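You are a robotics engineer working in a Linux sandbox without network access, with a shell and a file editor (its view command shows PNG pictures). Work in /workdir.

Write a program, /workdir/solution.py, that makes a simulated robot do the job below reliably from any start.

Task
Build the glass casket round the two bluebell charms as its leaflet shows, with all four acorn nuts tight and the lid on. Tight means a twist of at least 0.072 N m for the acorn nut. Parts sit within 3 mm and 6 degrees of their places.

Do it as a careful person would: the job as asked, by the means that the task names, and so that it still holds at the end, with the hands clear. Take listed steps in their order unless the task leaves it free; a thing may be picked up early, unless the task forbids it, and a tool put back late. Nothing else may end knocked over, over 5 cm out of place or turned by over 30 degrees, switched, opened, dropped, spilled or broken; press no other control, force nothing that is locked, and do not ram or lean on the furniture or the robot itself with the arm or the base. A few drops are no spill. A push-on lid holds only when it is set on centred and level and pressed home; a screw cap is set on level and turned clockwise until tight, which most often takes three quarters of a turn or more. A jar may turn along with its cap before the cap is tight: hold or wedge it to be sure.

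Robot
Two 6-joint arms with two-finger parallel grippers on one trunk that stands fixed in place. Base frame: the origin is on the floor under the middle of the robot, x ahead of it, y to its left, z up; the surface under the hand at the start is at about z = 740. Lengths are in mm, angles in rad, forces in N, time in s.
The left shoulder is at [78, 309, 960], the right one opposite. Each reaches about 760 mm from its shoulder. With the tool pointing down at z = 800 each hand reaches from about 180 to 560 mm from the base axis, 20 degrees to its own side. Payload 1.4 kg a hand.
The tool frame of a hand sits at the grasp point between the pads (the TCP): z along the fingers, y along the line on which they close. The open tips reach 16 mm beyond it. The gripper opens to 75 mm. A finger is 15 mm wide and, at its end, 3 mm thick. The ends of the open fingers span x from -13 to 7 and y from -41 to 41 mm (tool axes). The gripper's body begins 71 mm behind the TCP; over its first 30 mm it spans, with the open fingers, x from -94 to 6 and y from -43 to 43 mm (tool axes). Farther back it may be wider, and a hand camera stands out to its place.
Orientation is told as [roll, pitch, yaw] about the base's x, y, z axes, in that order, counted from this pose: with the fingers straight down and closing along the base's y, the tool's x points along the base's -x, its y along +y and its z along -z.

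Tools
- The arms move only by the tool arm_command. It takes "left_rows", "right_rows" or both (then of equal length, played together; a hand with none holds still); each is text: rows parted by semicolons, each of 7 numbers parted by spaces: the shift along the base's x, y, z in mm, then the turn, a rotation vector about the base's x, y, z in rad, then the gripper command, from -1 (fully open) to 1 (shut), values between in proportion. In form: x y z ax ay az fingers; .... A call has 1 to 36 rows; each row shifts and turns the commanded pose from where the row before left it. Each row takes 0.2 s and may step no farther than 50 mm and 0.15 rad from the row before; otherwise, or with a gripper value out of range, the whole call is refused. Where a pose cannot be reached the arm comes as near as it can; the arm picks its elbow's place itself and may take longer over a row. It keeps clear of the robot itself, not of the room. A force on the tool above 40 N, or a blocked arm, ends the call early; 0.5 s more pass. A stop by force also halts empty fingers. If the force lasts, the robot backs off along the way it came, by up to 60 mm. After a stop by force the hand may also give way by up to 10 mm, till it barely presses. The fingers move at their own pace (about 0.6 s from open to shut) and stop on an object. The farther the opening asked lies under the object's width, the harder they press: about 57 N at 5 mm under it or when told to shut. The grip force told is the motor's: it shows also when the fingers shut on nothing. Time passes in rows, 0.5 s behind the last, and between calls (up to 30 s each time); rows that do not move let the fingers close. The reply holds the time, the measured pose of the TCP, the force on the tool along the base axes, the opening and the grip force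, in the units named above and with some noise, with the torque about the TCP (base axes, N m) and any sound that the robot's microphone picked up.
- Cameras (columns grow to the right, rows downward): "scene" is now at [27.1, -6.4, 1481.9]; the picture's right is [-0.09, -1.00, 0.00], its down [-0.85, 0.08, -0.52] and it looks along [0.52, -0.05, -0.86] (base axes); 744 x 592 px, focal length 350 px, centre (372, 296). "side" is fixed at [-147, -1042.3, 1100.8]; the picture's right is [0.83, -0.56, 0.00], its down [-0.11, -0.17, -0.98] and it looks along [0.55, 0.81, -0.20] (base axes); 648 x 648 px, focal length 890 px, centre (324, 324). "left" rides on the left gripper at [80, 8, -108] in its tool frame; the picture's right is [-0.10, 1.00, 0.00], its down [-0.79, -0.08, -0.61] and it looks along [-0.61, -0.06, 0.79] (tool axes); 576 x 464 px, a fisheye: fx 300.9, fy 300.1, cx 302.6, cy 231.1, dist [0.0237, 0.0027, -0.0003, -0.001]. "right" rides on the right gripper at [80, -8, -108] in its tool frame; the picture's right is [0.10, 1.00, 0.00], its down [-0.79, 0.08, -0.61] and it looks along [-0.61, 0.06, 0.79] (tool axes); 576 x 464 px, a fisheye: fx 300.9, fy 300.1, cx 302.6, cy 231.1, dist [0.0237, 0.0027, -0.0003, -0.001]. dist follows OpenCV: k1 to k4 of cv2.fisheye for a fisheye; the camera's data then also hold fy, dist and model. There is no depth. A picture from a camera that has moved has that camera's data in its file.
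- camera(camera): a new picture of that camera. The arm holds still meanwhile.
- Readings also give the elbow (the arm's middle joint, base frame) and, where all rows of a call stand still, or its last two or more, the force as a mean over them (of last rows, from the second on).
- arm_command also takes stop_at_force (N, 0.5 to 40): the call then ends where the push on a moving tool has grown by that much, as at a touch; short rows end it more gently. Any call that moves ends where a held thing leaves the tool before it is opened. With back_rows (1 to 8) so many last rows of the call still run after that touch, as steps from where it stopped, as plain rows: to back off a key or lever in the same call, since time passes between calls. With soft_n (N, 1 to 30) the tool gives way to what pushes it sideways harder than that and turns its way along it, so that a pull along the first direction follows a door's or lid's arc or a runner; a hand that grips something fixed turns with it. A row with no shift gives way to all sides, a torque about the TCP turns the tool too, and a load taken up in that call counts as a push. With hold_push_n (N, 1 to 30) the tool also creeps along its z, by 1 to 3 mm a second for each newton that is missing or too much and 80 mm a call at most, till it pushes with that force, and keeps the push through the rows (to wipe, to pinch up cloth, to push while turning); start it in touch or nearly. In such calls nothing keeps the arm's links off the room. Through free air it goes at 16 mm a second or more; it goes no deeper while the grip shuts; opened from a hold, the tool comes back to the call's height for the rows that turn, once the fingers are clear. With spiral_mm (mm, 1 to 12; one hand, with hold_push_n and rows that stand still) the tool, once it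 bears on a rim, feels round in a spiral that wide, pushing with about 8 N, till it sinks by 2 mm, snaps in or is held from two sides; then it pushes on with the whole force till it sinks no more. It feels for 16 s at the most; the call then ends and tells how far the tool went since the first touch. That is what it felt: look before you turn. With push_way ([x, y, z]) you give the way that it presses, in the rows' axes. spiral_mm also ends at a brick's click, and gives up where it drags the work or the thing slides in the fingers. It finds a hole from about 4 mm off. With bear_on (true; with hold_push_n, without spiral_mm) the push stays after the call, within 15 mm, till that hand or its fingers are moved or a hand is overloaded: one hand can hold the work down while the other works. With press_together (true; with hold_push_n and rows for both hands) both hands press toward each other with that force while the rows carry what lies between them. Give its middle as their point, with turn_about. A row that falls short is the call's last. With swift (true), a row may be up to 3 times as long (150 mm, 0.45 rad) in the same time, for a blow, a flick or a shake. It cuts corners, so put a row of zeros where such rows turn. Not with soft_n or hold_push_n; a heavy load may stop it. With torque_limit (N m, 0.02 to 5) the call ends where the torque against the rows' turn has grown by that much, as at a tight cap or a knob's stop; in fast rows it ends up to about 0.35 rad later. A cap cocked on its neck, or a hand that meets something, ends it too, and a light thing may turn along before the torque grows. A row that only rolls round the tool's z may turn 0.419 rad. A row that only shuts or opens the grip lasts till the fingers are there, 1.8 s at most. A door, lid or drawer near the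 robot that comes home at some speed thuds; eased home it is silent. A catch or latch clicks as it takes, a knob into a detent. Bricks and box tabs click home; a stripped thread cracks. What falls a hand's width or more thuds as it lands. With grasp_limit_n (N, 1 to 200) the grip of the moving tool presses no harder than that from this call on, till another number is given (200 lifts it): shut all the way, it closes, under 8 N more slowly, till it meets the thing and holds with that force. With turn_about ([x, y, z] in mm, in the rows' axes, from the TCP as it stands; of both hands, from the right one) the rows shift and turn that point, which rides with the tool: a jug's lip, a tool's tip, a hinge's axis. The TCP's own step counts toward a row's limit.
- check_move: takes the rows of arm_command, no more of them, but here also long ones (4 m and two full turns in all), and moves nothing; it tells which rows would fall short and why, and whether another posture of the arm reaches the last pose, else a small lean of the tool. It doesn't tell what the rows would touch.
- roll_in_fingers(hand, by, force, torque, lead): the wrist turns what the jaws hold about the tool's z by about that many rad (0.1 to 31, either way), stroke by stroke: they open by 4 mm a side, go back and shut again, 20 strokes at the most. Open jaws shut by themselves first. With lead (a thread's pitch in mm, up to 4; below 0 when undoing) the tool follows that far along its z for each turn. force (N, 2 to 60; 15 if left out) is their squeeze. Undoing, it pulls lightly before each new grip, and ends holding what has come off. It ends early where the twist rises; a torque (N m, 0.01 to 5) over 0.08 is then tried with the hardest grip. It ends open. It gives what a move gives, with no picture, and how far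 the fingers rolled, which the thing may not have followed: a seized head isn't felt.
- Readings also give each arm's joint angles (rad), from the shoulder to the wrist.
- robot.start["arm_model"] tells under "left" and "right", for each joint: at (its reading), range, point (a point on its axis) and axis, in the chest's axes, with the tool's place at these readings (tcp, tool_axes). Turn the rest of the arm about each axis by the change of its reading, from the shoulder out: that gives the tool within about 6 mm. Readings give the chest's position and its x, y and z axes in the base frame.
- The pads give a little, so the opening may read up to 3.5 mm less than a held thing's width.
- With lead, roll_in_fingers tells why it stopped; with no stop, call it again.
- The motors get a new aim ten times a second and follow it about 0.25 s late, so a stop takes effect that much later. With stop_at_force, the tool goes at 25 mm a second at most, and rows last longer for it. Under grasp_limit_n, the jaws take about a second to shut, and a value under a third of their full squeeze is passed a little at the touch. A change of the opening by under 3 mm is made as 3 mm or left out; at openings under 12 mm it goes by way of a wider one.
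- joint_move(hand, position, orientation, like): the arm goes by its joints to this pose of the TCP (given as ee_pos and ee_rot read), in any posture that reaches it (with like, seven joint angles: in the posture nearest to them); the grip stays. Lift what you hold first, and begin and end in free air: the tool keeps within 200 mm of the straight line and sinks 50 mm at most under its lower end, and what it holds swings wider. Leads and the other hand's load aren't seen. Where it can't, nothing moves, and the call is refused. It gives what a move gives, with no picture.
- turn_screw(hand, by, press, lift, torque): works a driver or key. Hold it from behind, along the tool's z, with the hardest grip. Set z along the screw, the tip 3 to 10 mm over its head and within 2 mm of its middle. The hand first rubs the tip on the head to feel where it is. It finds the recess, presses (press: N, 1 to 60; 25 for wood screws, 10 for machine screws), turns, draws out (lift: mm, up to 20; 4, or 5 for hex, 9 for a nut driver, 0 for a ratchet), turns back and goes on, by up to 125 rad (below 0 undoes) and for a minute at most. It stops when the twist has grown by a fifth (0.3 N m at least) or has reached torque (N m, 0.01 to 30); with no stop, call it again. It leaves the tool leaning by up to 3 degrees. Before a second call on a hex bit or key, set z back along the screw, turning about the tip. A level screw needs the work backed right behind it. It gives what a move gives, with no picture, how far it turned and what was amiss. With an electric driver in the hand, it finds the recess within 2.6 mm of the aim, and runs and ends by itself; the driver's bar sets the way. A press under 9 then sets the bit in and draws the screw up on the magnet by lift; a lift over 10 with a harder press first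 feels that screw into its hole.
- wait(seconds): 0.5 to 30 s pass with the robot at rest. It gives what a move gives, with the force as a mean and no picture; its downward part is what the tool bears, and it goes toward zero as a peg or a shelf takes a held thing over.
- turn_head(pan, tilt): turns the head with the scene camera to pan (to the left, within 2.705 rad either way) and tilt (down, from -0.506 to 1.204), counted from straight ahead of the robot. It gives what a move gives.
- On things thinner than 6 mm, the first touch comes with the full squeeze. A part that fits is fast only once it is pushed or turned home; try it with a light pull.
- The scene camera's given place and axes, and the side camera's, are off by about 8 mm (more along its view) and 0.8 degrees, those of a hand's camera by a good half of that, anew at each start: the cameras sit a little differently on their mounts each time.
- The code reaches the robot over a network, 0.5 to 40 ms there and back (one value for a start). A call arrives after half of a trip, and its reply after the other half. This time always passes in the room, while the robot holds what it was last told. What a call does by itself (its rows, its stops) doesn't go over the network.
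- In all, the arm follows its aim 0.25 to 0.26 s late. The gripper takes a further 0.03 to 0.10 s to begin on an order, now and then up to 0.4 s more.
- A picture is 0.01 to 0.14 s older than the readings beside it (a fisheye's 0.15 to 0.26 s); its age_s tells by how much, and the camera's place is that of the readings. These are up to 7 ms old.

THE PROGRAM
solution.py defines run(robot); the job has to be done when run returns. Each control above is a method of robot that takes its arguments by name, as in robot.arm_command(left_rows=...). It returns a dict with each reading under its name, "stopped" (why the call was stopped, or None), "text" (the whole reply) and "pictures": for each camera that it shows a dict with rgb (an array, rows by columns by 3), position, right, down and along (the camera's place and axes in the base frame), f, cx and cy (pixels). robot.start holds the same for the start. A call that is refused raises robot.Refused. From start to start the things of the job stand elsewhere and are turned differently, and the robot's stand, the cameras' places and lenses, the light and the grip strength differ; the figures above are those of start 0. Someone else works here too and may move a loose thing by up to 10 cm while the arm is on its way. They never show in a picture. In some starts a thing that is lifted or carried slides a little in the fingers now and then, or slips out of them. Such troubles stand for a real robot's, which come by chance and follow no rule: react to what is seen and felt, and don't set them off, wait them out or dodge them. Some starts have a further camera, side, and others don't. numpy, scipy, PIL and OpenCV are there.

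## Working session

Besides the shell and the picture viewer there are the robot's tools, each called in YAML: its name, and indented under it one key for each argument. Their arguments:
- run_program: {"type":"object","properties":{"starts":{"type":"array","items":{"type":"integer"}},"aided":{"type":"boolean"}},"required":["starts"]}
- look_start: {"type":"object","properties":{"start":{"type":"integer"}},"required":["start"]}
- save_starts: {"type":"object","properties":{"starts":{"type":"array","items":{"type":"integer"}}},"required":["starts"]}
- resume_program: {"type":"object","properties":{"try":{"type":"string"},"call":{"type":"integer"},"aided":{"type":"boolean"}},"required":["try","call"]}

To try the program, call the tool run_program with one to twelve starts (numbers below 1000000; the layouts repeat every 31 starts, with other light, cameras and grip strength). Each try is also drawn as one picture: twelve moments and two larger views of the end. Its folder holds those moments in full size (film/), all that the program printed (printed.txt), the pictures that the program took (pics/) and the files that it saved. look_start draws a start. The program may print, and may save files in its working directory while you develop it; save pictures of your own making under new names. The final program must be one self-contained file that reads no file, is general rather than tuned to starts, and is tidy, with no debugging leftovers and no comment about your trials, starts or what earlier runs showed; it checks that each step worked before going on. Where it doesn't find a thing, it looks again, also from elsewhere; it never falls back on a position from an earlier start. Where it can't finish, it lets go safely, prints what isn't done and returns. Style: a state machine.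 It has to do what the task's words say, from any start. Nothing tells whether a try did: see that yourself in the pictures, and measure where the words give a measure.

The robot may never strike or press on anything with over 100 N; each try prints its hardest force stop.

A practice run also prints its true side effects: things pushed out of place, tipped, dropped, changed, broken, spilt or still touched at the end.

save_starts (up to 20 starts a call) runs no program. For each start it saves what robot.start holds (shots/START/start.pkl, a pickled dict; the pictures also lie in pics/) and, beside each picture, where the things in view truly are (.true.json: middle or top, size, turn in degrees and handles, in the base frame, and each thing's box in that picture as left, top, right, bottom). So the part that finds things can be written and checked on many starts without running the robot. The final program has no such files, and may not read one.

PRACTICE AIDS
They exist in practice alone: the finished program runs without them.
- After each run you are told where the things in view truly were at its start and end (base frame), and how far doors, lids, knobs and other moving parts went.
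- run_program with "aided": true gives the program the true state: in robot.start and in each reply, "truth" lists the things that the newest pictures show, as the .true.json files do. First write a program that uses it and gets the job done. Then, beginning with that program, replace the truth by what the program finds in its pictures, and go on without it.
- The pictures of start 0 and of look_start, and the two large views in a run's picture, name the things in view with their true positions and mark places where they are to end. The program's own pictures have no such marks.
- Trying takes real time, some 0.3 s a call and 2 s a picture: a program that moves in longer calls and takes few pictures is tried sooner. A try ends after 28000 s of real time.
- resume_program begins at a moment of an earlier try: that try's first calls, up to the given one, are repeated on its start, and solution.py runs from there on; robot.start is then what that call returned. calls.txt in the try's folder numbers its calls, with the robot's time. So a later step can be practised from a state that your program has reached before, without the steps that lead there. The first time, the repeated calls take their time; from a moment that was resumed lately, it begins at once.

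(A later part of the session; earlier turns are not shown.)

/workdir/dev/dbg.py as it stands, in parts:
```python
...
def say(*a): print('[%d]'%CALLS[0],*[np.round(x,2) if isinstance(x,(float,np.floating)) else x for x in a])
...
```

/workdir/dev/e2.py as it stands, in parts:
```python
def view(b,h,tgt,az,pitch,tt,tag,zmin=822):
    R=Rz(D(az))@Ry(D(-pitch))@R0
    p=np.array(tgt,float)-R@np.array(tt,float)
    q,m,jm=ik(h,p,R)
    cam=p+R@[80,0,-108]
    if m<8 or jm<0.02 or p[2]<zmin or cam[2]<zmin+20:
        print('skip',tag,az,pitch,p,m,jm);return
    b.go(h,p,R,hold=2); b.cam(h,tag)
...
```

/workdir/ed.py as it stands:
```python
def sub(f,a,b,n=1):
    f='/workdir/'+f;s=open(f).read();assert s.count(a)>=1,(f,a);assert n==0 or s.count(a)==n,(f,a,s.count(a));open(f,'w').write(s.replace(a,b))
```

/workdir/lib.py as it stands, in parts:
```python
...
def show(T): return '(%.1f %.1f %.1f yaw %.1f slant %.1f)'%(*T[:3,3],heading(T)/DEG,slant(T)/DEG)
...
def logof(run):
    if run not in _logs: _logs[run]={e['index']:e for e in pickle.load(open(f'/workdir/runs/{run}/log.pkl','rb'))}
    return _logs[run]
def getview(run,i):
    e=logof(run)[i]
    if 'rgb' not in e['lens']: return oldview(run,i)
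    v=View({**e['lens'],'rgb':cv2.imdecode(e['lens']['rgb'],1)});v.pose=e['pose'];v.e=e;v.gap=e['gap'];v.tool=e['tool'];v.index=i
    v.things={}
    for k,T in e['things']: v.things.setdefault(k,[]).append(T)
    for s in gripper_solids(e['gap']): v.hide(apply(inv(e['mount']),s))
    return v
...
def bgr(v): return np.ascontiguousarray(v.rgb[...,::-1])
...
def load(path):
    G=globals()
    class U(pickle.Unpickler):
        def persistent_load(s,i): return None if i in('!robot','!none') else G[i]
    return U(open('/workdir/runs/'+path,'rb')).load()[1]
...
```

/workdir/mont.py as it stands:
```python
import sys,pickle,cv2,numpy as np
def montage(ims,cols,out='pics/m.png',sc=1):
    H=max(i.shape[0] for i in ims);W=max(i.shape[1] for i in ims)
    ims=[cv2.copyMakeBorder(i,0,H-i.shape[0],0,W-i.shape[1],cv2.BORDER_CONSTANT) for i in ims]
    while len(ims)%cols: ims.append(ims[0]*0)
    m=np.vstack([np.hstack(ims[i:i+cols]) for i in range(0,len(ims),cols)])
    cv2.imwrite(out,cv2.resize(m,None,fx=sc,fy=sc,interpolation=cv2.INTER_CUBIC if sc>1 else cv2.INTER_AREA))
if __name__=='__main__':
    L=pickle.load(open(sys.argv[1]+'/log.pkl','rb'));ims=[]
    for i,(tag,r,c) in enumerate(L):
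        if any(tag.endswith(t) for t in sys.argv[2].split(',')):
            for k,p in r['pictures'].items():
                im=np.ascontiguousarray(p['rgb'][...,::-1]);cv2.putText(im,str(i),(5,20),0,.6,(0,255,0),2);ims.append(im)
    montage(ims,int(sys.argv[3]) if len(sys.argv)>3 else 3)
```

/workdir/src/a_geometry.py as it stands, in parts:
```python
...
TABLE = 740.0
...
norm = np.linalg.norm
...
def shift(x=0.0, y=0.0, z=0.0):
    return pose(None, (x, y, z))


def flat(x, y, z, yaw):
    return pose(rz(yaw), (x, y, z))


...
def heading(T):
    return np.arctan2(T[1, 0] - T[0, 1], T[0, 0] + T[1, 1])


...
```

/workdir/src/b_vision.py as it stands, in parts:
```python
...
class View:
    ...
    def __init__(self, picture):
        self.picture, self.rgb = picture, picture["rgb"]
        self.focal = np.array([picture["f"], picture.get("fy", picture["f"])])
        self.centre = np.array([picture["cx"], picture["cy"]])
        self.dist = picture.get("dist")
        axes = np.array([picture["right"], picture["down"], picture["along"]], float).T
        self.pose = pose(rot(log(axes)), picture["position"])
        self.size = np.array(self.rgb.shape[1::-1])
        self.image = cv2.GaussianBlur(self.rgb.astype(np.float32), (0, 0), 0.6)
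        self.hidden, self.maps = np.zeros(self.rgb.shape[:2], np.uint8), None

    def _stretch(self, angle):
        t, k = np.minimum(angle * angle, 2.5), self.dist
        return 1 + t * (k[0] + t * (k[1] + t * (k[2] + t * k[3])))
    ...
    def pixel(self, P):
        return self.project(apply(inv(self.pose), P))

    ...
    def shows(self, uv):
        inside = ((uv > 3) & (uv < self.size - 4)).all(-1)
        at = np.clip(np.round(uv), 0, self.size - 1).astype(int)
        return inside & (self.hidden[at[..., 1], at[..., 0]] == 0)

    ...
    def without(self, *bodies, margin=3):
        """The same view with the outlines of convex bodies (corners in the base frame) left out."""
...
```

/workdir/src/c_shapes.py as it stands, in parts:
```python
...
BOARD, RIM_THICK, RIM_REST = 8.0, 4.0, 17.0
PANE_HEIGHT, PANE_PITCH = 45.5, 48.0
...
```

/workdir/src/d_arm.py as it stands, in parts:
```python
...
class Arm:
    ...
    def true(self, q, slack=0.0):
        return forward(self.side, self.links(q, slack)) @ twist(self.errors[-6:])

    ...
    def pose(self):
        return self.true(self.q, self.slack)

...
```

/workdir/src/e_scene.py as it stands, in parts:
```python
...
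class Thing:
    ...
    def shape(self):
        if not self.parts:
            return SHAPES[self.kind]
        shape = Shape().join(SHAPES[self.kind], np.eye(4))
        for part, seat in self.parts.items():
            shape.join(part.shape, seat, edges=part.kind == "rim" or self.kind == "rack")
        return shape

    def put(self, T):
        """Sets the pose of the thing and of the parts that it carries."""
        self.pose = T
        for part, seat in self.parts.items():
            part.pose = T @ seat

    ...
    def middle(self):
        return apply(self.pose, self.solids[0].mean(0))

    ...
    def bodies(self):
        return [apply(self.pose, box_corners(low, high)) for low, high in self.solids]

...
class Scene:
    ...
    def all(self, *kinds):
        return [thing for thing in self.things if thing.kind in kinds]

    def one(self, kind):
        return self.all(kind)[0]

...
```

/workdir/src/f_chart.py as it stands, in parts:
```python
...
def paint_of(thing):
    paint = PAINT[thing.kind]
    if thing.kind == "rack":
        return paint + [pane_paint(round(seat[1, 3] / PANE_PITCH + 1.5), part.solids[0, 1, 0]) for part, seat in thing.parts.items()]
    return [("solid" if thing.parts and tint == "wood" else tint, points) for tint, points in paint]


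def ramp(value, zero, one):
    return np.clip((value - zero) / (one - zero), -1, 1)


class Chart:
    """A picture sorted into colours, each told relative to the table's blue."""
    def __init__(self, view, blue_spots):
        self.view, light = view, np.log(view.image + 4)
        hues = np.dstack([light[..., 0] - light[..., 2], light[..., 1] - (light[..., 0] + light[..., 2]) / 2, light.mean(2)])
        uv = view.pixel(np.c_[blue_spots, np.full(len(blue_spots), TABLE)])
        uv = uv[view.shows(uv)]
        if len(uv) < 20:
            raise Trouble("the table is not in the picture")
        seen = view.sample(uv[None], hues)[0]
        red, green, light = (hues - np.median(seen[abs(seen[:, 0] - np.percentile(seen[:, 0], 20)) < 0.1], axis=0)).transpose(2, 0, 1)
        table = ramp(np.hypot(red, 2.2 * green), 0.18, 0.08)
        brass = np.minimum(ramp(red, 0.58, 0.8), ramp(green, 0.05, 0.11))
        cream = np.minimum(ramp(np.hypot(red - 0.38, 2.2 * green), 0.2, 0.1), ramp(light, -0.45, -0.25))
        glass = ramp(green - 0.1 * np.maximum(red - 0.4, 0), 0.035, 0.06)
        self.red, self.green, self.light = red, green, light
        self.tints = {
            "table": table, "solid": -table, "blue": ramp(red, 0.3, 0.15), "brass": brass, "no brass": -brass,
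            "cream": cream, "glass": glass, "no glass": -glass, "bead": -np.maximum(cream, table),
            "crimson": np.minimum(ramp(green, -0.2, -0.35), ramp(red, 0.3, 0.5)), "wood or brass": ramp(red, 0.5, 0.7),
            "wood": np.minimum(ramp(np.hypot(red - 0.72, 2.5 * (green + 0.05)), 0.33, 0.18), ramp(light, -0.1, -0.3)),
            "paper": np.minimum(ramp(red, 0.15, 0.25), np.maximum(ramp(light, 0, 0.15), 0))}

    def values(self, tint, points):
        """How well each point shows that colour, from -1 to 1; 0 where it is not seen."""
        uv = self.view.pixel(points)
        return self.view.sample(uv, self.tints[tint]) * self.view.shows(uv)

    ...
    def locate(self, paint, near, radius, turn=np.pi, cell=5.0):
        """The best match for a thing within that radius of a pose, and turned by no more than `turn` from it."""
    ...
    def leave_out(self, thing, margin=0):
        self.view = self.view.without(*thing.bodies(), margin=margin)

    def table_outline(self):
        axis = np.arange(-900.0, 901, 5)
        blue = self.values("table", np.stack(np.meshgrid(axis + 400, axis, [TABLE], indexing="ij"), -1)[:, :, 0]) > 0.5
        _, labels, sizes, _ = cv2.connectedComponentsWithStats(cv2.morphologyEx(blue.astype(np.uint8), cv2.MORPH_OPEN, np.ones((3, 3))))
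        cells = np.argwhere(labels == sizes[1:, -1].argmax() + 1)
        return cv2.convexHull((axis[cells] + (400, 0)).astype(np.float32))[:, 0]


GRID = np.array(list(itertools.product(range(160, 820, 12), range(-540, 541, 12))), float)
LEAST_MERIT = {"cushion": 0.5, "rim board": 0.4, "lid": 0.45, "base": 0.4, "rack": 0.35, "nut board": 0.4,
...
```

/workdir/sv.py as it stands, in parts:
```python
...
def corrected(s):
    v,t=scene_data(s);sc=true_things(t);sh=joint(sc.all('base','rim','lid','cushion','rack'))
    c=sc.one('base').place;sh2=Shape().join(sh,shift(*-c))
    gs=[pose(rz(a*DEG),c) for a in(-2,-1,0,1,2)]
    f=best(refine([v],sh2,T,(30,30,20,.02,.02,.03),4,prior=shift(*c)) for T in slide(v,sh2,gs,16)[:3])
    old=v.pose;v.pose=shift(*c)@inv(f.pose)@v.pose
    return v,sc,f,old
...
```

View /workdir/pics/m.png

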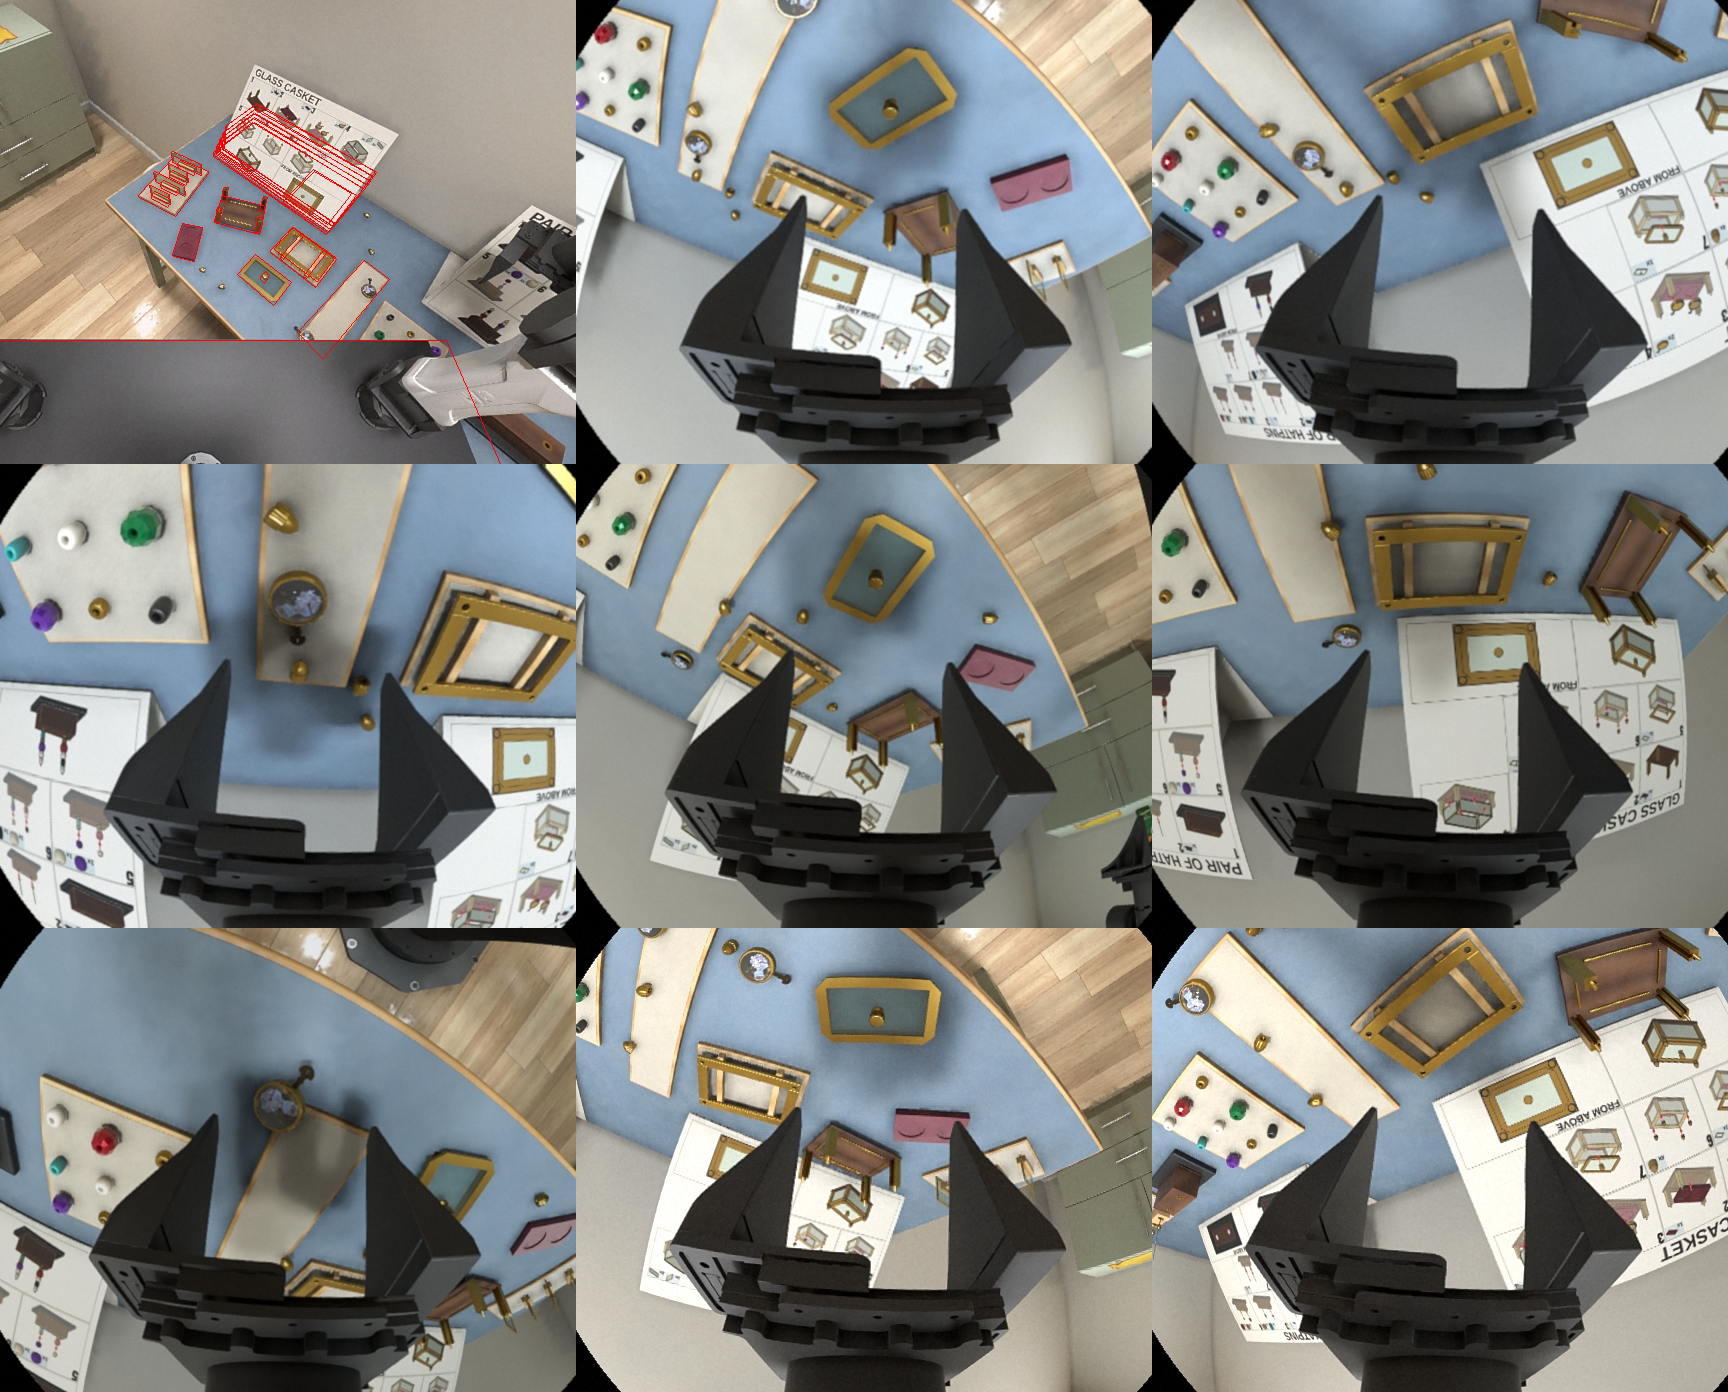

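```bash
cd /workdir; python3 - <<'E'
from ed import sub
sub('src/b_vision.py','''        self.hidden, self.maps = np.zeros(self.rgb.shape[:2], np.uint8), None
''','''        self.hidden, self.maps = np.zeros(self.rgb.shape[:2], np.uint8), None
        if self.dist is not None:
            self.hidden[norm(np.indices(self.size).T - self.centre, axis=2) > 1.06 * self.focal[0]] = 1
''')
s=open('src/f_chart.py').read()
s=s[:s.index('GRID = np.array')].rstrip()+'''

    def small_things(self, near, radius, cell=1.5):
        """What looks like a nut or a charm within that radius: (merit, kind, place), best first."""
        axis = np.arange(-radius - 24, radius + 25, cell)
        grid = np.stack(np.meshgrid(axis + near[0], axis + near[1], [TABLE + 8], indexing="ij"), -1)[:, :, 0]
        brass, r = self.values("brass", grid), norm(np.indices((35, 35)) - 17, axis=0) * cell

        def mean(inner, outer):
            ring = ((r >= inner) & (r < outer)).astype(np.float32)
            return cv2.filter2D(brass, -1, ring / ring.sum())

        maps = {"nut": (mean(0, 5.5) - mean(12, 16)) / 2, "charm": (2.6 * mean(14, 18) - mean(0, 11) - mean(22, 26)) / 4}
        found = []
        for kind, merit in maps.items():
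            peaks = (merit == cv2.dilate(merit, np.ones((9, 9)))) & (merit > 0.3) & (norm(grid[..., :2] - near[:2], axis=2) < radius)
            found += [(merit[i, j] + 0.25 * (kind == "charm"), kind, grid[i, j]) for i, j in np.argwhere(peaks)]
        kept = []
        for entry in sorted(found, key=lambda entry: -entry[0]):
            if all(norm(entry[2] - place) > (22 if "charm" in (kind, entry[1]) else 11) for _, kind, place in kept):
                kept.append(entry)
        return kept


GRID = np.array(list(itertools.product(range(160, 820, 12), range(-540, 541, 12))), float)
LEAST_MERIT = {"cushion": 0.5, "rim board": 0.5, "lid": 0.5, "base": 0.5, "rack": 0.42, "nut board": 0.5, "leaflet": 0.5}


def lay_out(view):
    """The large things, and the table's outline, as the head's camera shows them."""
    scene = Scene()
    chart = Chart(view.without(*scene.add("slab", np.eye(4)).bodies()), GRID)
    scene.outline = chart.table_outline()

    def add(thing, radius, turn, least):
        fit = chart.locate(paint_of(thing), thing.pose, radius, turn)
        say(thing.kind, fit.score)
        if fit.score > least:
            thing.put(fit.pose)
            scene.things += [thing, *thing.parts]
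            chart.leave_out(thing)

    for kind, least in LEAST_MERIT.items():
        thing = Thing(kind, flat(470, 30, TABLE, 0))
        if kind == "rack":
            thing.parts = {Thing(name + " pane", None): shift(0, (k - 1.5) * PANE_PITCH, BOARD)
                           for k, name in enumerate(("short", "long") * 2)}
        elif kind == "rim board":
            thing.parts = {Thing("rim", None): shift(z=RIM_REST)}
        add(thing, 540, np.pi, least)
    # The other kit stands to the right, in line with this one.
    for leaflet, board in zip(scene.all("leaflet"), scene.all("nut board")):
        add(Thing("leaflet", leaflet.pose @ shift(y=-700)), 150, 0.1, 0.15)
        add(Thing("bead board", flat(*board.place, heading(leaflet.pose)) @ shift(y=-140)), 130, 0.1, 0.15)
    return scene
'''
open('src/f_chart.py','w').write(s)
sub('src/f_chart.py',"ramp(light, -0.45, -0.25))","ramp(light, -0.9, -0.7))")
E
cat > t2.py <<'E'
from sv import *
import lib
lib.say=lambda *a:print(*a)
v,tr,f,old=corrected(36);sc=lay_out(v);print([show(t.pose) for t in sc.all('leaflet','bead board')])
for r in('016_start31','016_start38','016_start13'):
    rig=load(r+'/ck_cal.pkl');sc=rig.scene;good=[];bad=[];miss=0
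    for i in logof(r):
        v=getview(r,i)
        if i<23:
            e=v.e;v.pose=rig.right.true(e['q'],e['slack'])@rig.right.mount
        big=[t for t in sc.things if t.kind not in('nut','charm','nut board')]
        c=Chart(v.without(*[b for t in big for b in t.bodies()]),GRID[norm(GRID-(480,-100),axis=1)<250]);eye=v.pose[:3,3]
        F=c.small_things(eye,300)
        for m,k,p in F:
            if norm(p-eye)>330 or p[0]<310 or p[1]<-385 or (p[0]>660 and p[1]>-180) or (p[0]>420 and p[1]<-350): continue
            t=min(sc.all('nut','charm'),key=lambda t:norm(t.middle[:2]-p[:2]));d=norm(t.middle[:2]-p[:2])
            (good if d<15 and t.kind==k else bad).append((round(float(m),2),k[0],i,round(d)) if d>=15 or t.kind!=k else round(float(m),2)*(1 if k=='nut' else -1))
        for t in sc.all('nut','charm'):
            if norm(t.middle-eye)<330 and c.view.shows(v.pixel(t.middle+np.array([(15,0,0),(-15,0,0),(0,15,0),(0,-15,0)]))).all() and not any(norm(p[:2]-t.middle[:2])<15 and k==t.kind for m,k,p in F): print('miss',i,t.kind,t.middle)
    g=np.array(good);print(r,'nut',len(g[g>0]),np.sort(g[g>0])[:12],'charm',len(g[g<0]),np.sort(-g[g<0])[:12]);print(' bad',bad)
E
python3 t2.py
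```

```text
cushion 0.90253407
rim board 0.9997743
lid 0.97653407
base 0.9521391
rack 0.6655361
nut board 0.7590866
leaflet 0.91907346
leaflet 0.20519936
bead board 0.3479121
['(608.5 -195.5 740.0 yaw -43.6 slant 0.0)', '(122.9 -665.6 740.0 yaw -49.4 slant 0.0)', '(158.9 -437.3 740.0 yaw -45.4 slant 0.0)']
miss 13 charm [ 355.79 -289.6   749.  ]
miss 19 charm [ 355.79 -289.6   749.  ]
miss 35 charm [ 565.35 -358.93  754.  ]
miss 45 charm [ 565.35 -358.93  754.  ]
016_start31 nut 30 [0.56 0.56 0.67 0.68 0.74 0.8  0.82 0.86 0.87 0.88 0.89 0.89] charm 4 [0.63 0.73 0.85 0.9 ]
 bad [(0.36, 'n', 11, 194), (0.35, 'n', 11, 448), (0.31, 'n', 11, 438), (0.31, 'n', 11, 201), (0.79, 'n', 13, 4), (0.44, 'n', 13, 42), (0.41, 'n', 13, 51), (0.4, 'n', 13, 60), (0.35, 'n', 13, 75), (0.3, 'n', 13, 118), (0.3, 'n', 13, 175), (0.38, 'n', 15, 146), (0.36, 'n', 15, 211), (0.3, 'n', 15, 161), (0.3, 'n', 15, 293), (0.3, 'n', 15, 171), (0.3, 'n', 15, 97), (0.4, 'n', 17, 269), (0.39, 'n', 17, 356), (0.3, 'n', 17, 295), (0.81, 'n', 19, 16), (0.38, 'n', 19, 205), (0.37, 'n', 19, 336), (0.33, 'n', 19, 156), (0.32, 'n', 19, 176), (0.31, 'n', 19, 97), (0.3, 'n', 19, 162), (0.37, 'n', 21, 191), (0.31, 'n', 21, 112), (0.31, 'n', 21, 251), (0.31, 'n', 21, 167), (0.31, 'n', 21, 171), (0.3, 'n', 21, 97), (0.53, 'n', 23, 224), (0.41, 'n', 23, 214), (0.4, 'n', 23, 332), (0.39, 'n', 23, 264), (0.38, 'n', 23, 199), (0.38, 'n', 23, 325), (0.35, 'n', 23, 387), (0.31, 'n', 23, 375), (0.3, 'n', 25, 91), (0.37, 'n', 27, 39), (0.3, 'n', 29, 105), (0.3, 'n', 31, 91), (0.3, 'n', 31, 94), (0.39, 'n', 33, 60), (0.37, 'n', 33, 34), (0.31, 'n', 33, 61), (0.3, 'n', 33, 98), (0.67, 'n', 35, 13), (0.4, 'n', 35, 52), (0.39, 'n', 35, 67), (0.37, 'n', 35, 52), (0.36, 'n', 35, 76), (0.33, 'n', 35, 87), (0.31, 'n', 37, 89), (0.3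, 'n', 37, 22), (0.31, 'n', 39, 89), (0.3, 'n', 39, 22), (0.31, 'n', 41, 77), (0.39, 'n', 43, 91), (0.41, 'n', 45, 86), (0.39, 'n', 45, 34), (0.34, 'n', 45, 41), (0.31, 'n', 45, 43), (0.4, 'n', 47, 47), (0.38, 'n', 47, 64), (0.39, 'n', 49, 56), (0.39, 'n', 51, 56), (0.41, 'n', 53, 33), (0.31, 'n', 53, 84), (0.32, 'n', 55, 60), (0.3, 'n', 55, 91), (0.77, 'n', 57, 21), (0.31, 'n', 57, 95), (0.67, 'n', 59, 18), (0.61, 'n', 59, 23), (0.4, 'n', 59, 88), (0.39, 'n', 59, 74), (0.36, 'n', 59, 78), (0.31, 'n', 59, 79), (0.3, 'n', 59, 99)]
miss 13 charm [ 362.43 -178.57  753.  ]
miss 27 nut [528.64 -95.38 755.  ]
miss 53 charm [ 672.54 -113.21  746.  ]
miss 55 charm [ 672.54 -113.21  746.  ]
miss 57 charm [ 362.43 -178.57  753.  ]
016_start38 nut 39 [0.51 0.66 0.71 0.79 0.79 0.81 0.81 0.83 0.83 0.84 0.85 0.85] charm 3 [0.7  0.78 0.96]
 bad [(0.37, 'n', 7, 109), (0.32, 'n', 7, 113), (0.3, 'n', 7, 124), (0.44, 'n', 9, 120), (0.37, 'n', 9, 122), (0.34, 'n', 9, 118), (0.3, 'n', 9, 123), (0.3, 'n', 9, 31), (0.36, 'n', 11, 177), (0.3, 'n', 11, 126), (0.67, 'n', 13, 23), (0.65, 'n', 13, 3), (0.5, 'n', 13, 69), (0.48, 'n', 13, 70), (0.45, 'n', 13, 27), (0.44, 'n', 13, 81), (0.42, 'n', 13, 83), (0.37, 'n', 13, 83), (0.36, 'n', 13, 40), (0.35, 'n', 13, 17), (0.33, 'n', 13, 95), (0.31, 'n', 13, 128), (0.3, 'n', 13, 41), (0.3, 'n', 13, 84), (0.3, 'n', 13, 109), (0.37, 'n', 15, 66), (0.3, 'n', 15, 105), (0.3, 'n', 15, 32), (0.36, 'n', 17, 179), (0.32, 'n', 17, 254), (0.3, 'n', 17, 128), (0.36, 'n', 19, 61), (0.31, 'n', 19, 103), (0.31, 'n', 19, 87), (0.3, 'n', 19, 31), (0.31, 'n', 21, 31), (0.3, 'n', 21, 85), (0.3, 'n', 21, 126), (0.3, 'n', 23, 126), (0.52, 'n', 25, 108), (0.4, 'n', 25, 182), (0.38, 'n', 25, 52), (0.38, 'n', 25, 153), (0.37, 'n', 25, 92), (0.36, 'n', 25, 112), (0.36, 'n', 25,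 135), (0.32, 'n', 25, 67), (0.31, 'n', 25, 118), (0.88, 'n', 27, 113), (0.79, 'n', 27, 16), (0.56, 'c', 27, 90), (0.39, 'n', 27, 102), (0.39, 'n', 27, 64), (0.39, 'n', 27, 161), (0.37, 'n', 27, 105), (0.37, 'n', 27, 136), (0.36, 'n', 27, 71), (0.31, 'n', 27, 37), (0.31, 'n', 27, 125), (0.3, 'n', 27, 50), (0.86, 'n', 29, 110), (0.69, 'n', 29, 29), (0.51, 'n', 29, 77), (0.49, 'n', 29, 85), (0.47, 'n', 29, 76), (0.44, 'n', 29, 73), (0.44, 'n', 29, 27), (0.42, 'n', 29, 98), (0.3, 'n', 29, 57), (0.68, 'n', 31, 104), (0.34, 'n', 31, 70), (0.68, 'n', 33, 104), (0.35, 'n', 33, 72), (0.69, 'n', 35, 103), (0.35, 'n', 35, 67), (0.38, 'n', 37, 65), (0.48, 'n', 39, 88), (0.45, 'n', 39, 77), (0.39, 'n', 39, 58), (0.3, 'n', 39, 97), (0.3, 'n', 41, 106), (0.3, 'n', 41, 127), (0.31, 'n', 43, 65), (0.3, 'n', 43, 121), (0.31, 'n', 45, 120), (0.3, 'n', 45, 65), (0.3, 'n', 47, 121), (0.3, 'n', 47, 66), (0.93, 'n', 49, 198), (0.8, 'n', 49, 26), (0.35, 'n', 49, 121), (0.31, 'n', 49, 89), (0.31, 'n', 49, 124), (0.3, 'n', 49, 129), (0.96, 'n', 51, 110), (0.8, 'n', 51, 21), (0.69, 'n', 51, 11), (0.47, 'n', 51, 112), (0.46, 'n', 51, 125), (0.46, 'n', 51, 119), (0.41, 'n', 51, 78), (0.4, 'n', 51, 93), (0.36, 'n', 51, 118), (0.34, 'n', 51, 38), (0.34, 'n', 51, 30), (0.3, 'n', 51, 65), (0.71, 'n', 53, 20), (0.69, 'n', 53, 24), (0.4, 'n', 53, 83), (0.39, 'n', 53, 83), (0.39, 'n', 53, 76), (0.39, 'n', 53, 30), (0.36, 'n', 53, 72), (0.75, 'n', 55, 28), (0.7, 'n', 55, 22), (0.38, 'n', 55, 126), (0.37, 'n', 55, 68), (0.32, 'n', 55, 87), (0.3, 'n', 55, 30), (0.89, 'n', 57, 112), (0.73, 'n', 57, 19), (0.73, 'n', 57, 2), (0.51, 'n', 57, 111), (0.45, 'n', 57, 76), (0.42, 'n', 57, 83), (0.41, 'n', 57, 76), (0.41, 'n', 57, 30), (0.41, 'n', 57, 85), (0.35, 'n', 57, 21), (0.34, 'n', 57, 56), (0.34, 'n', 57, 96),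 (0.33, 'n', 57, 68), (0.31, 'n', 57, 50), (0.3, 'n', 57, 85), (0.3, 'n', 57, 32), (0.69, 'n', 59, 26), (0.31, 'n', 59, 24), (0.3, 'n', 59, 98)]
miss 13 charm [ 456.69 -189.21  746.  ]
miss 35 charm [ 452.09 -317.23  754.  ]
miss 41 charm [ 452.09 -317.23  754.  ]
miss 47 charm [ 456.69 -189.21  746.  ]
miss 47 charm [ 452.09 -317.23  754.  ]
miss 47 nut [ 631.85 -316.85  755.  ]
miss 59 charm [ 456.69 -189.21  746.  ]
miss 59 charm [ 452.09 -317.23  754.  ]
016_start13 nut 58 [0.35 0.52 0.56 0.6  0.62 0.62 0.62 0.65 0.68 0.69 0.69 0.71] charm 20 [0.79 0.8  0.84 0.84 0.87 0.89 0.89 0.92 0.95 0.98 0.98 0.98]
 bad [(0.35, 'n', 7, 239), (0.34, 'n', 9, 60), (0.33, 'n', 9, 54), (0.31, 'n', 9, 33), (0.31, 'n', 9, 216), (0.3, 'n', 11, 276), (0.3, 'n', 11, 218), (0.72, 'n', 13, 11), (0.65, 'n', 13, 21), (0.53, 'n', 13, 23), (0.47, 'n', 13, 39), (0.44, 'n', 13, 51), (0.42, 'n', 13, 40), (0.4, 'n', 13, 64), (0.39, 'n', 13, 37), (0.39, 'n', 13, 198), (0.39, 'n', 13, 66), (0.38, 'n', 13, 56), (0.38, 'n', 13, 180), (0.38, 'n', 13, 88), (0.37, 'n', 13, 110), (0.36, 'n', 13, 150), (0.35, 'n', 13, 139), (0.33, 'n', 13, 126), (0.31, 'n', 13, 98), (0.3, 'n', 13, 279), (0.37, 'n', 15, 62), (0.37, 'n', 15, 197), (0.36, 'n', 15, 25), (0.35, 'n', 15, 55), (0.35, 'n', 15, 58), (0.34, 'n', 15, 77), (0.34, 'n', 15, 72), (0.34, 'n', 15, 50), (0.33, 'n', 15, 102), (0.31, 'n', 15, 177), (0.3, 'n', 15, 50), (0.3, 'n', 15, 218), (0.3, 'n', 15, 154), (0.37, 'n', 19, 149), (0.36, 'n', 19, 214), (0.3, 'n', 19, 178), (0.3, 'n', 19, 95), (0.3, 'n', 19, 213), (0.37, 'n', 21, 157), (0.31, 'n', 21, 95), (0.3, 'n', 21, 176), (0.3, 'n', 21, 50), (0.3, 'n', 21, 130), (0.3, 'n', 23, 336), (0.38, 'n', 25, 37), (0.36, 'n', 25, 25), (0.35, 'n', 25, 113), (0.31, 'n', 25, 49), (0.46, 'n', 27, 67), (0.45, 'n', 27, 30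), (0.44, 'n', 27, 57), (0.39, 'n', 27, 53), (0.38, 'n', 27, 25), (0.38, 'n', 27, 61), (0.33, 'n', 27, 98), (0.45, 'n', 29, 129), (0.39, 'n', 29, 59), (0.32, 'n', 29, 26), (0.31, 'n', 29, 79), (0.31, 'n', 29, 40), (0.31, 'n', 31, 28), (0.39, 'n', 33, 69), (0.37, 'n', 33, 41), (0.32, 'n', 33, 24), (0.69, 'c', 35, 20), (0.62, 'n', 35, 28), (0.54, 'n', 35, 20), (0.41, 'n', 35, 43), (0.39, 'n', 35, 52), (0.38, 'n', 35, 29), (0.37, 'n', 35, 61), (0.32, 'n', 35, 80), (0.32, 'n', 35, 115), (0.32, 'n', 35, 99), (0.31, 'n', 35, 24), (0.33, 'n', 37, 25), (0.31, 'n', 37, 51), (0.31, 'n', 37, 182), (0.76, 'n', 39, 21), (0.44, 'n', 39, 30), (0.42, 'n', 39, 21), (0.38, 'n', 39, 33), (0.37, 'n', 39, 60), (0.31, 'n', 39, 96), (0.3, 'n', 39, 51), (0.3, 'n', 39, 126), (0.71, 'n', 41, 6), (0.69, 'n', 41, 39), (0.44, 'n', 41, 108), (0.41, 'n', 41, 29), (0.39, 'n', 41, 45), (0.37, 'n', 41, 54), (0.32, 'n', 41, 45), (0.31, 'n', 41, 19), (0.44, 'n', 43, 27), (0.44, 'n', 43, 44), (0.4, 'n', 43, 48), (0.39, 'n', 43, 132), (0.39, 'n', 43, 4), (0.37, 'n', 43, 45), (0.35, 'n', 43, 105), (0.34, 'n', 43, 55), (0.34, 'n', 43, 111), (0.34, 'n', 43, 119), (0.34, 'n', 43, 119), (0.33, 'n', 43, 88), (0.32, 'n', 43, 82), (0.31, 'n', 43, 177), (0.31, 'n', 43, 32), (0.3, 'n', 43, 182), (0.43, 'n', 45, 23), (0.38, 'n', 45, 37), (0.37, 'n', 45, 48), (0.35, 'n', 45, 44), (0.68, 'n', 47, 19), (0.67, 'n', 47, 4), (0.63, 'n', 47, 31), (0.6, 'n', 47, 19), (0.43, 'n', 47, 41), (0.42, 'n', 47, 37), (0.41, 'n', 47, 34), (0.35, 'n', 47, 49), (0.35, 'n', 47, 59), (0.35, 'n', 47, 23), (0.34, 'n', 47, 44), (0.32, 'n', 47, 37), (0.32, 'n', 47, 38), (0.31, 'n', 47, 70), (0.3, 'n', 47, 47), (0.31, 'n', 49, 81), (0.3, 'n', 49, 85), (0.79, 'n', 53, 22), (0.69, 'n', 53, 18), (0.51, 'n', 53, 48), (0.49, 'n', 53, 45), (0.41, 'n',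 53, 26), (0.4, 'n', 53, 24), (0.36, 'n', 53, 21), (0.35, 'n', 53, 71), (0.33, 'n', 53, 39), (0.38, 'n', 57, 53), (0.92, 'c', 59, 16), (0.7, 'n', 59, 19), (0.62, 'n', 59, 16), (0.52, 'n', 59, 28), (0.5, 'n', 59, 25), (0.44, 'n', 59, 52), (0.37, 'n', 59, 55)]
```

```bash
cd /workdir; cat > t2.py <<'E'
from sv import *
ims=[]
for r,i in(('016_start31',13),('016_start31',35),('016_start38',57),('016_start13',47)):
    v=getview(r,i);c=Chart(v,GRID[norm(GRID-(480,-100),axis=1)<250])
    g=lambda a:np.clip(a*255,0,255).astype(np.uint8)
    ims+=[bgr(v)[:280],g(np.dstack([c.tints['table'],c.tints['cream'],c.tints['brass']])*.5+.5)[:280],g(np.dstack([c.green*4]*3))[:280]]
montage(ims,3)
E
python3 t2.py
```

```text
(no output)
```

View /workdir/pics/m.png

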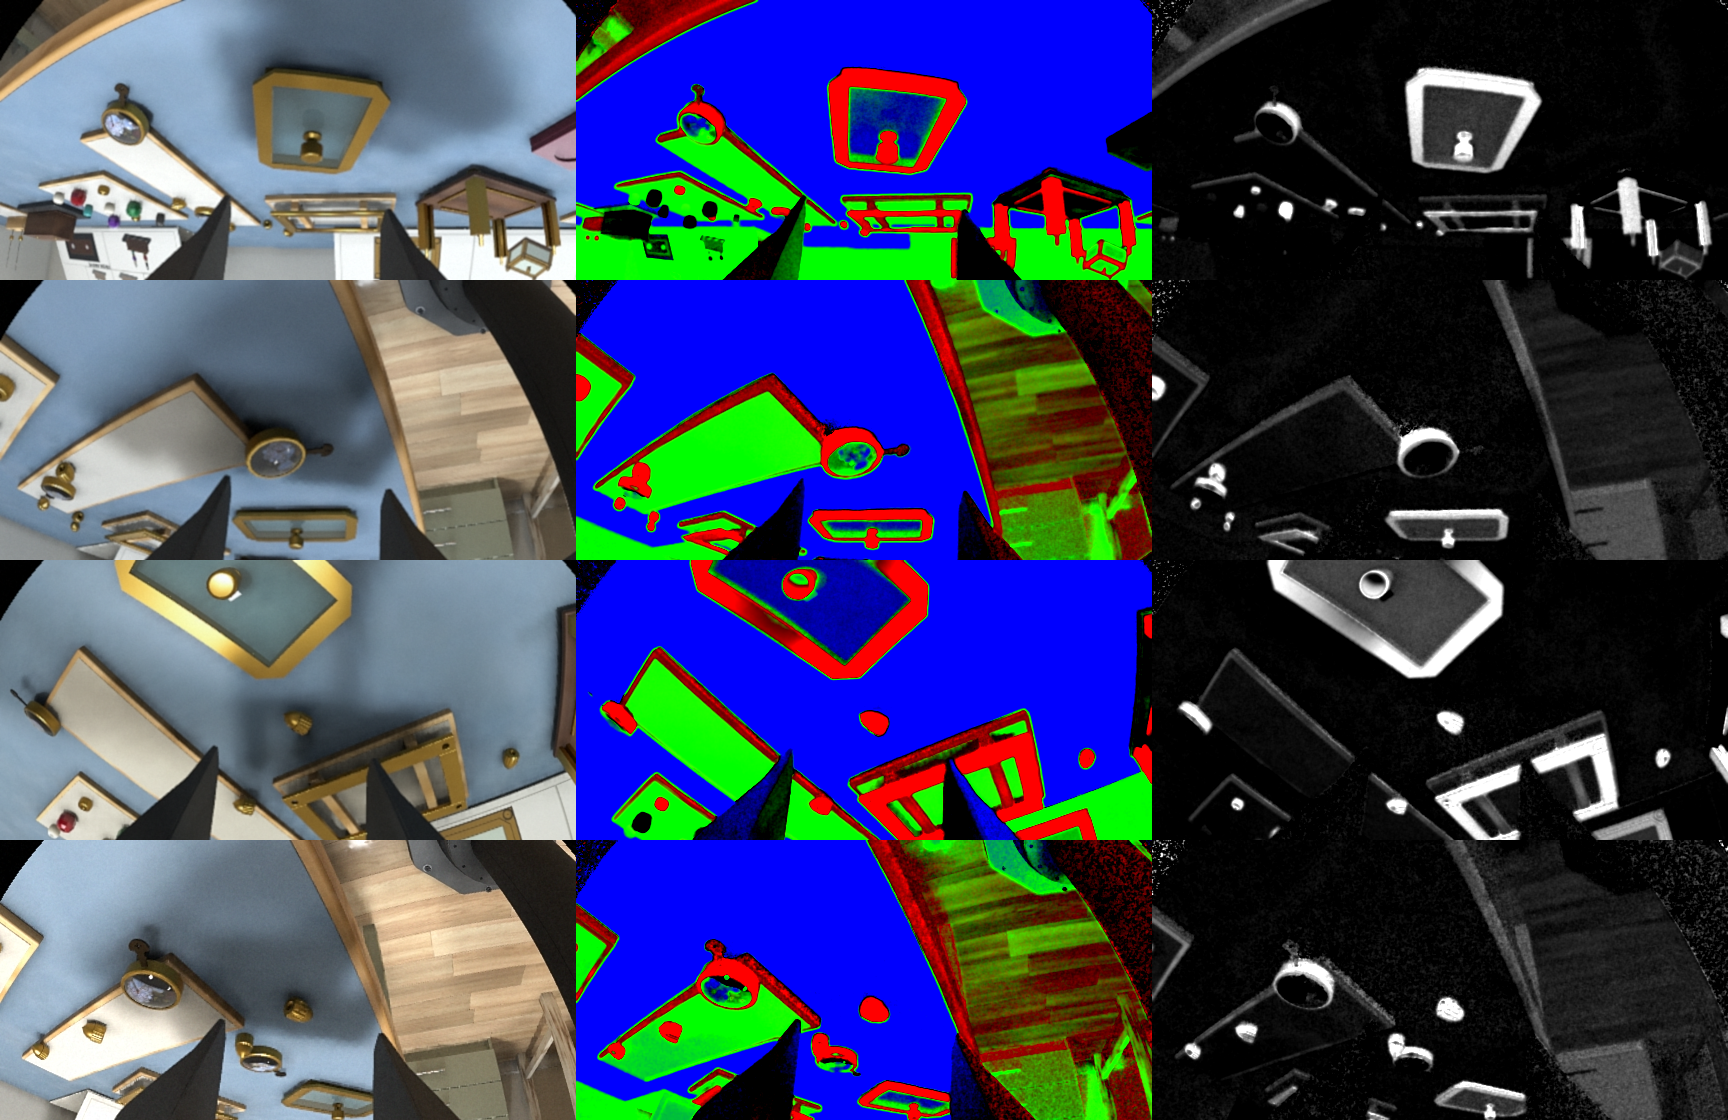

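```bash
cd /workdir; python3 - <<'E'
from ed import sub
s=open('src/f_chart.py').read()
a=s.index('    def small_things');b=s.index('GRID = np.array')
s=s[:a]+'''    def overlooks(self, spots):
        """Which spots of the table the camera sees, and steeply enough to tell small things."""
        eye = self.view.pose[:3, 3]
        spots = np.concatenate([spots[..., :2], np.full(spots.shape[:-1] + (1,), TABLE + 8)], -1)
        return self.view.shows(self.view.pixel(spots)) & (norm(spots[..., :2] - eye[:2], axis=-1) < eye[2] - TABLE)

    def small_things(self, cell=1.5):
        """What looks like a nut or a charm: (merit, kind, place), best first."""
        eye = self.view.pose[:3, 3]
        axis = np.arange(TABLE - eye[2] - 25, eye[2] - TABLE + 25, cell)
        grid = np.stack(np.meshgrid(axis + eye[0], axis + eye[1], [TABLE + 9], indexing="ij"), -1)[:, :, 0]
        brass, r = self.values("pure brass", grid), norm(np.indices((37, 37)) - 18, axis=0) * cell

        def mean(image, inner, outer):
            ring = ((r >= inner) & (r < outer)).astype(np.float32)
            return cv2.filter2D(image, -1, ring / ring.sum())

        ring = mean(cv2.dilate(brass, np.ones((3, 3))), 14.5, 17.5)
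        maps = {"nut": (mean(brass, 0, 5.5) - mean(brass, 12, 16)) / 2,
                "charm": (3 * ring - mean(brass, 0, 9) - mean(brass, 24, 27)) / 5 + 0.2}
        found, kept, seen = [], [], self.overlooks(grid)
        for kind, merit in maps.items():
            peaks = (merit == cv2.dilate(merit, np.ones((9, 9)))) & (merit > 0.5) & seen
            found += [(merit[i, j], kind, grid[i, j]) for i, j in np.argwhere(peaks)]
        for entry in sorted(found, key=lambda entry: (entry[1], -entry[0])):
            if all(norm(entry[2] - place) > (23 if kind == "charm" else 11) for _, kind, place in kept):
                kept.append(entry)
        return kept


'''+s[b:]
open('src/f_chart.py','w').write(s)
sub('src/f_chart.py','''            "cream": cream,''','''            "pure brass": np.minimum(brass, ramp(green, 0.11, 0.16)),
            "cream": cream,''')
E
cat > t2.py <<'E'
from sv import *
for r in('016_start31','016_start38','016_start13'):
    rig=load(r+'/ck_cal.pkl');sc=rig.scene;good=[];bad=[];miss=[]
    for i in logof(r):
        v=getview(r,i)
        if i<23:
            e=v.e;v.pose=rig.right.true(e['q'],e['slack'])@rig.right.mount
        big=[t for t in sc.things if t.kind not in('nut','charm','nut board')]
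        c=Chart(v.without(*[b for t in big for b in t.bodies()]),GRID[norm(GRID-(480,-100),axis=1)<250]);eye=v.pose[:3,3]
        F=c.small_things()
        for m,k,p in F:
            if p[0]<310 or p[1]<-385 or (p[0]>660 and p[1]>-180) or (p[0]>420 and p[1]<-350): continue
            t=min(sc.all('nut','charm'),key=lambda t:norm(t.middle[:2]-p[:2]));d=norm(t.middle[:2]-p[:2])
            (good if d<15 and t.kind==k else bad).append((round(float(m),2),k[0],i,round(d),t.kind[0],*p[:2].round().tolist()) if d>=15 or t.kind!=k else round(float(m),2)*(1 if k=='nut' else -1))
        for t in sc.all('nut','charm'):
            if c.overlooks(t.middle+np.array([(15,0,0),(-15,0,0),(0,15,0),(0,-15,0)])).all() and not any(norm(p[:2]-t.middle[:2])<15 and k==t.kind for m,k,p in F): miss.append((i,t.kind))
    g=np.array(good);print(r,'nut',len(g[g>0]),np.sort(g[g>0])[:8],'charm',len(g[g<0]),np.sort(-g[g<0])[:8]);print(' bad',bad[:12],'miss',miss)
E
python3 t2.py
```

```text
016_start31 nut 3 [0.86 0.94 1.  ] charm 4 [0.56 0.58 0.7  1.02]
 bad [(0.71, 'n', 15, 20, 'c', 548.0, -348.0)] miss []
016_start38 nut 22 [0.61 0.65 0.75 0.87 0.88 0.89 0.89 0.89] charm 2 [0.65 0.92]
 bad [(0.86, 'n', 51, 21, 'c', 383.0, -173.0), (0.74, 'n', 51, 13, 'c', 369.0, -168.0)] miss []
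016_start13 nut 27 [0.61 0.65 0.73 0.79 0.84 0.86 0.89 0.9 ] charm 18 [0.59 0.62 0.65 0.74 0.79 0.83 0.87 0.92]
 bad [(0.51, 'c', 27, 12, 'n', 442.0, -233.0), (0.51, 'c', 29, 15, 'n', 439.0, -223.0), (0.52, 'c', 31, 16, 'n', 438.0, -222.0), (1.16, 'c', 41, 15, 'c', 462.0, -305.0), (0.51, 'c', 55, 15, 'n', 438.0, -224.0)] miss [(29, 'nut'), (31, 'nut'), (41, 'charm'), (55, 'nut')]
```

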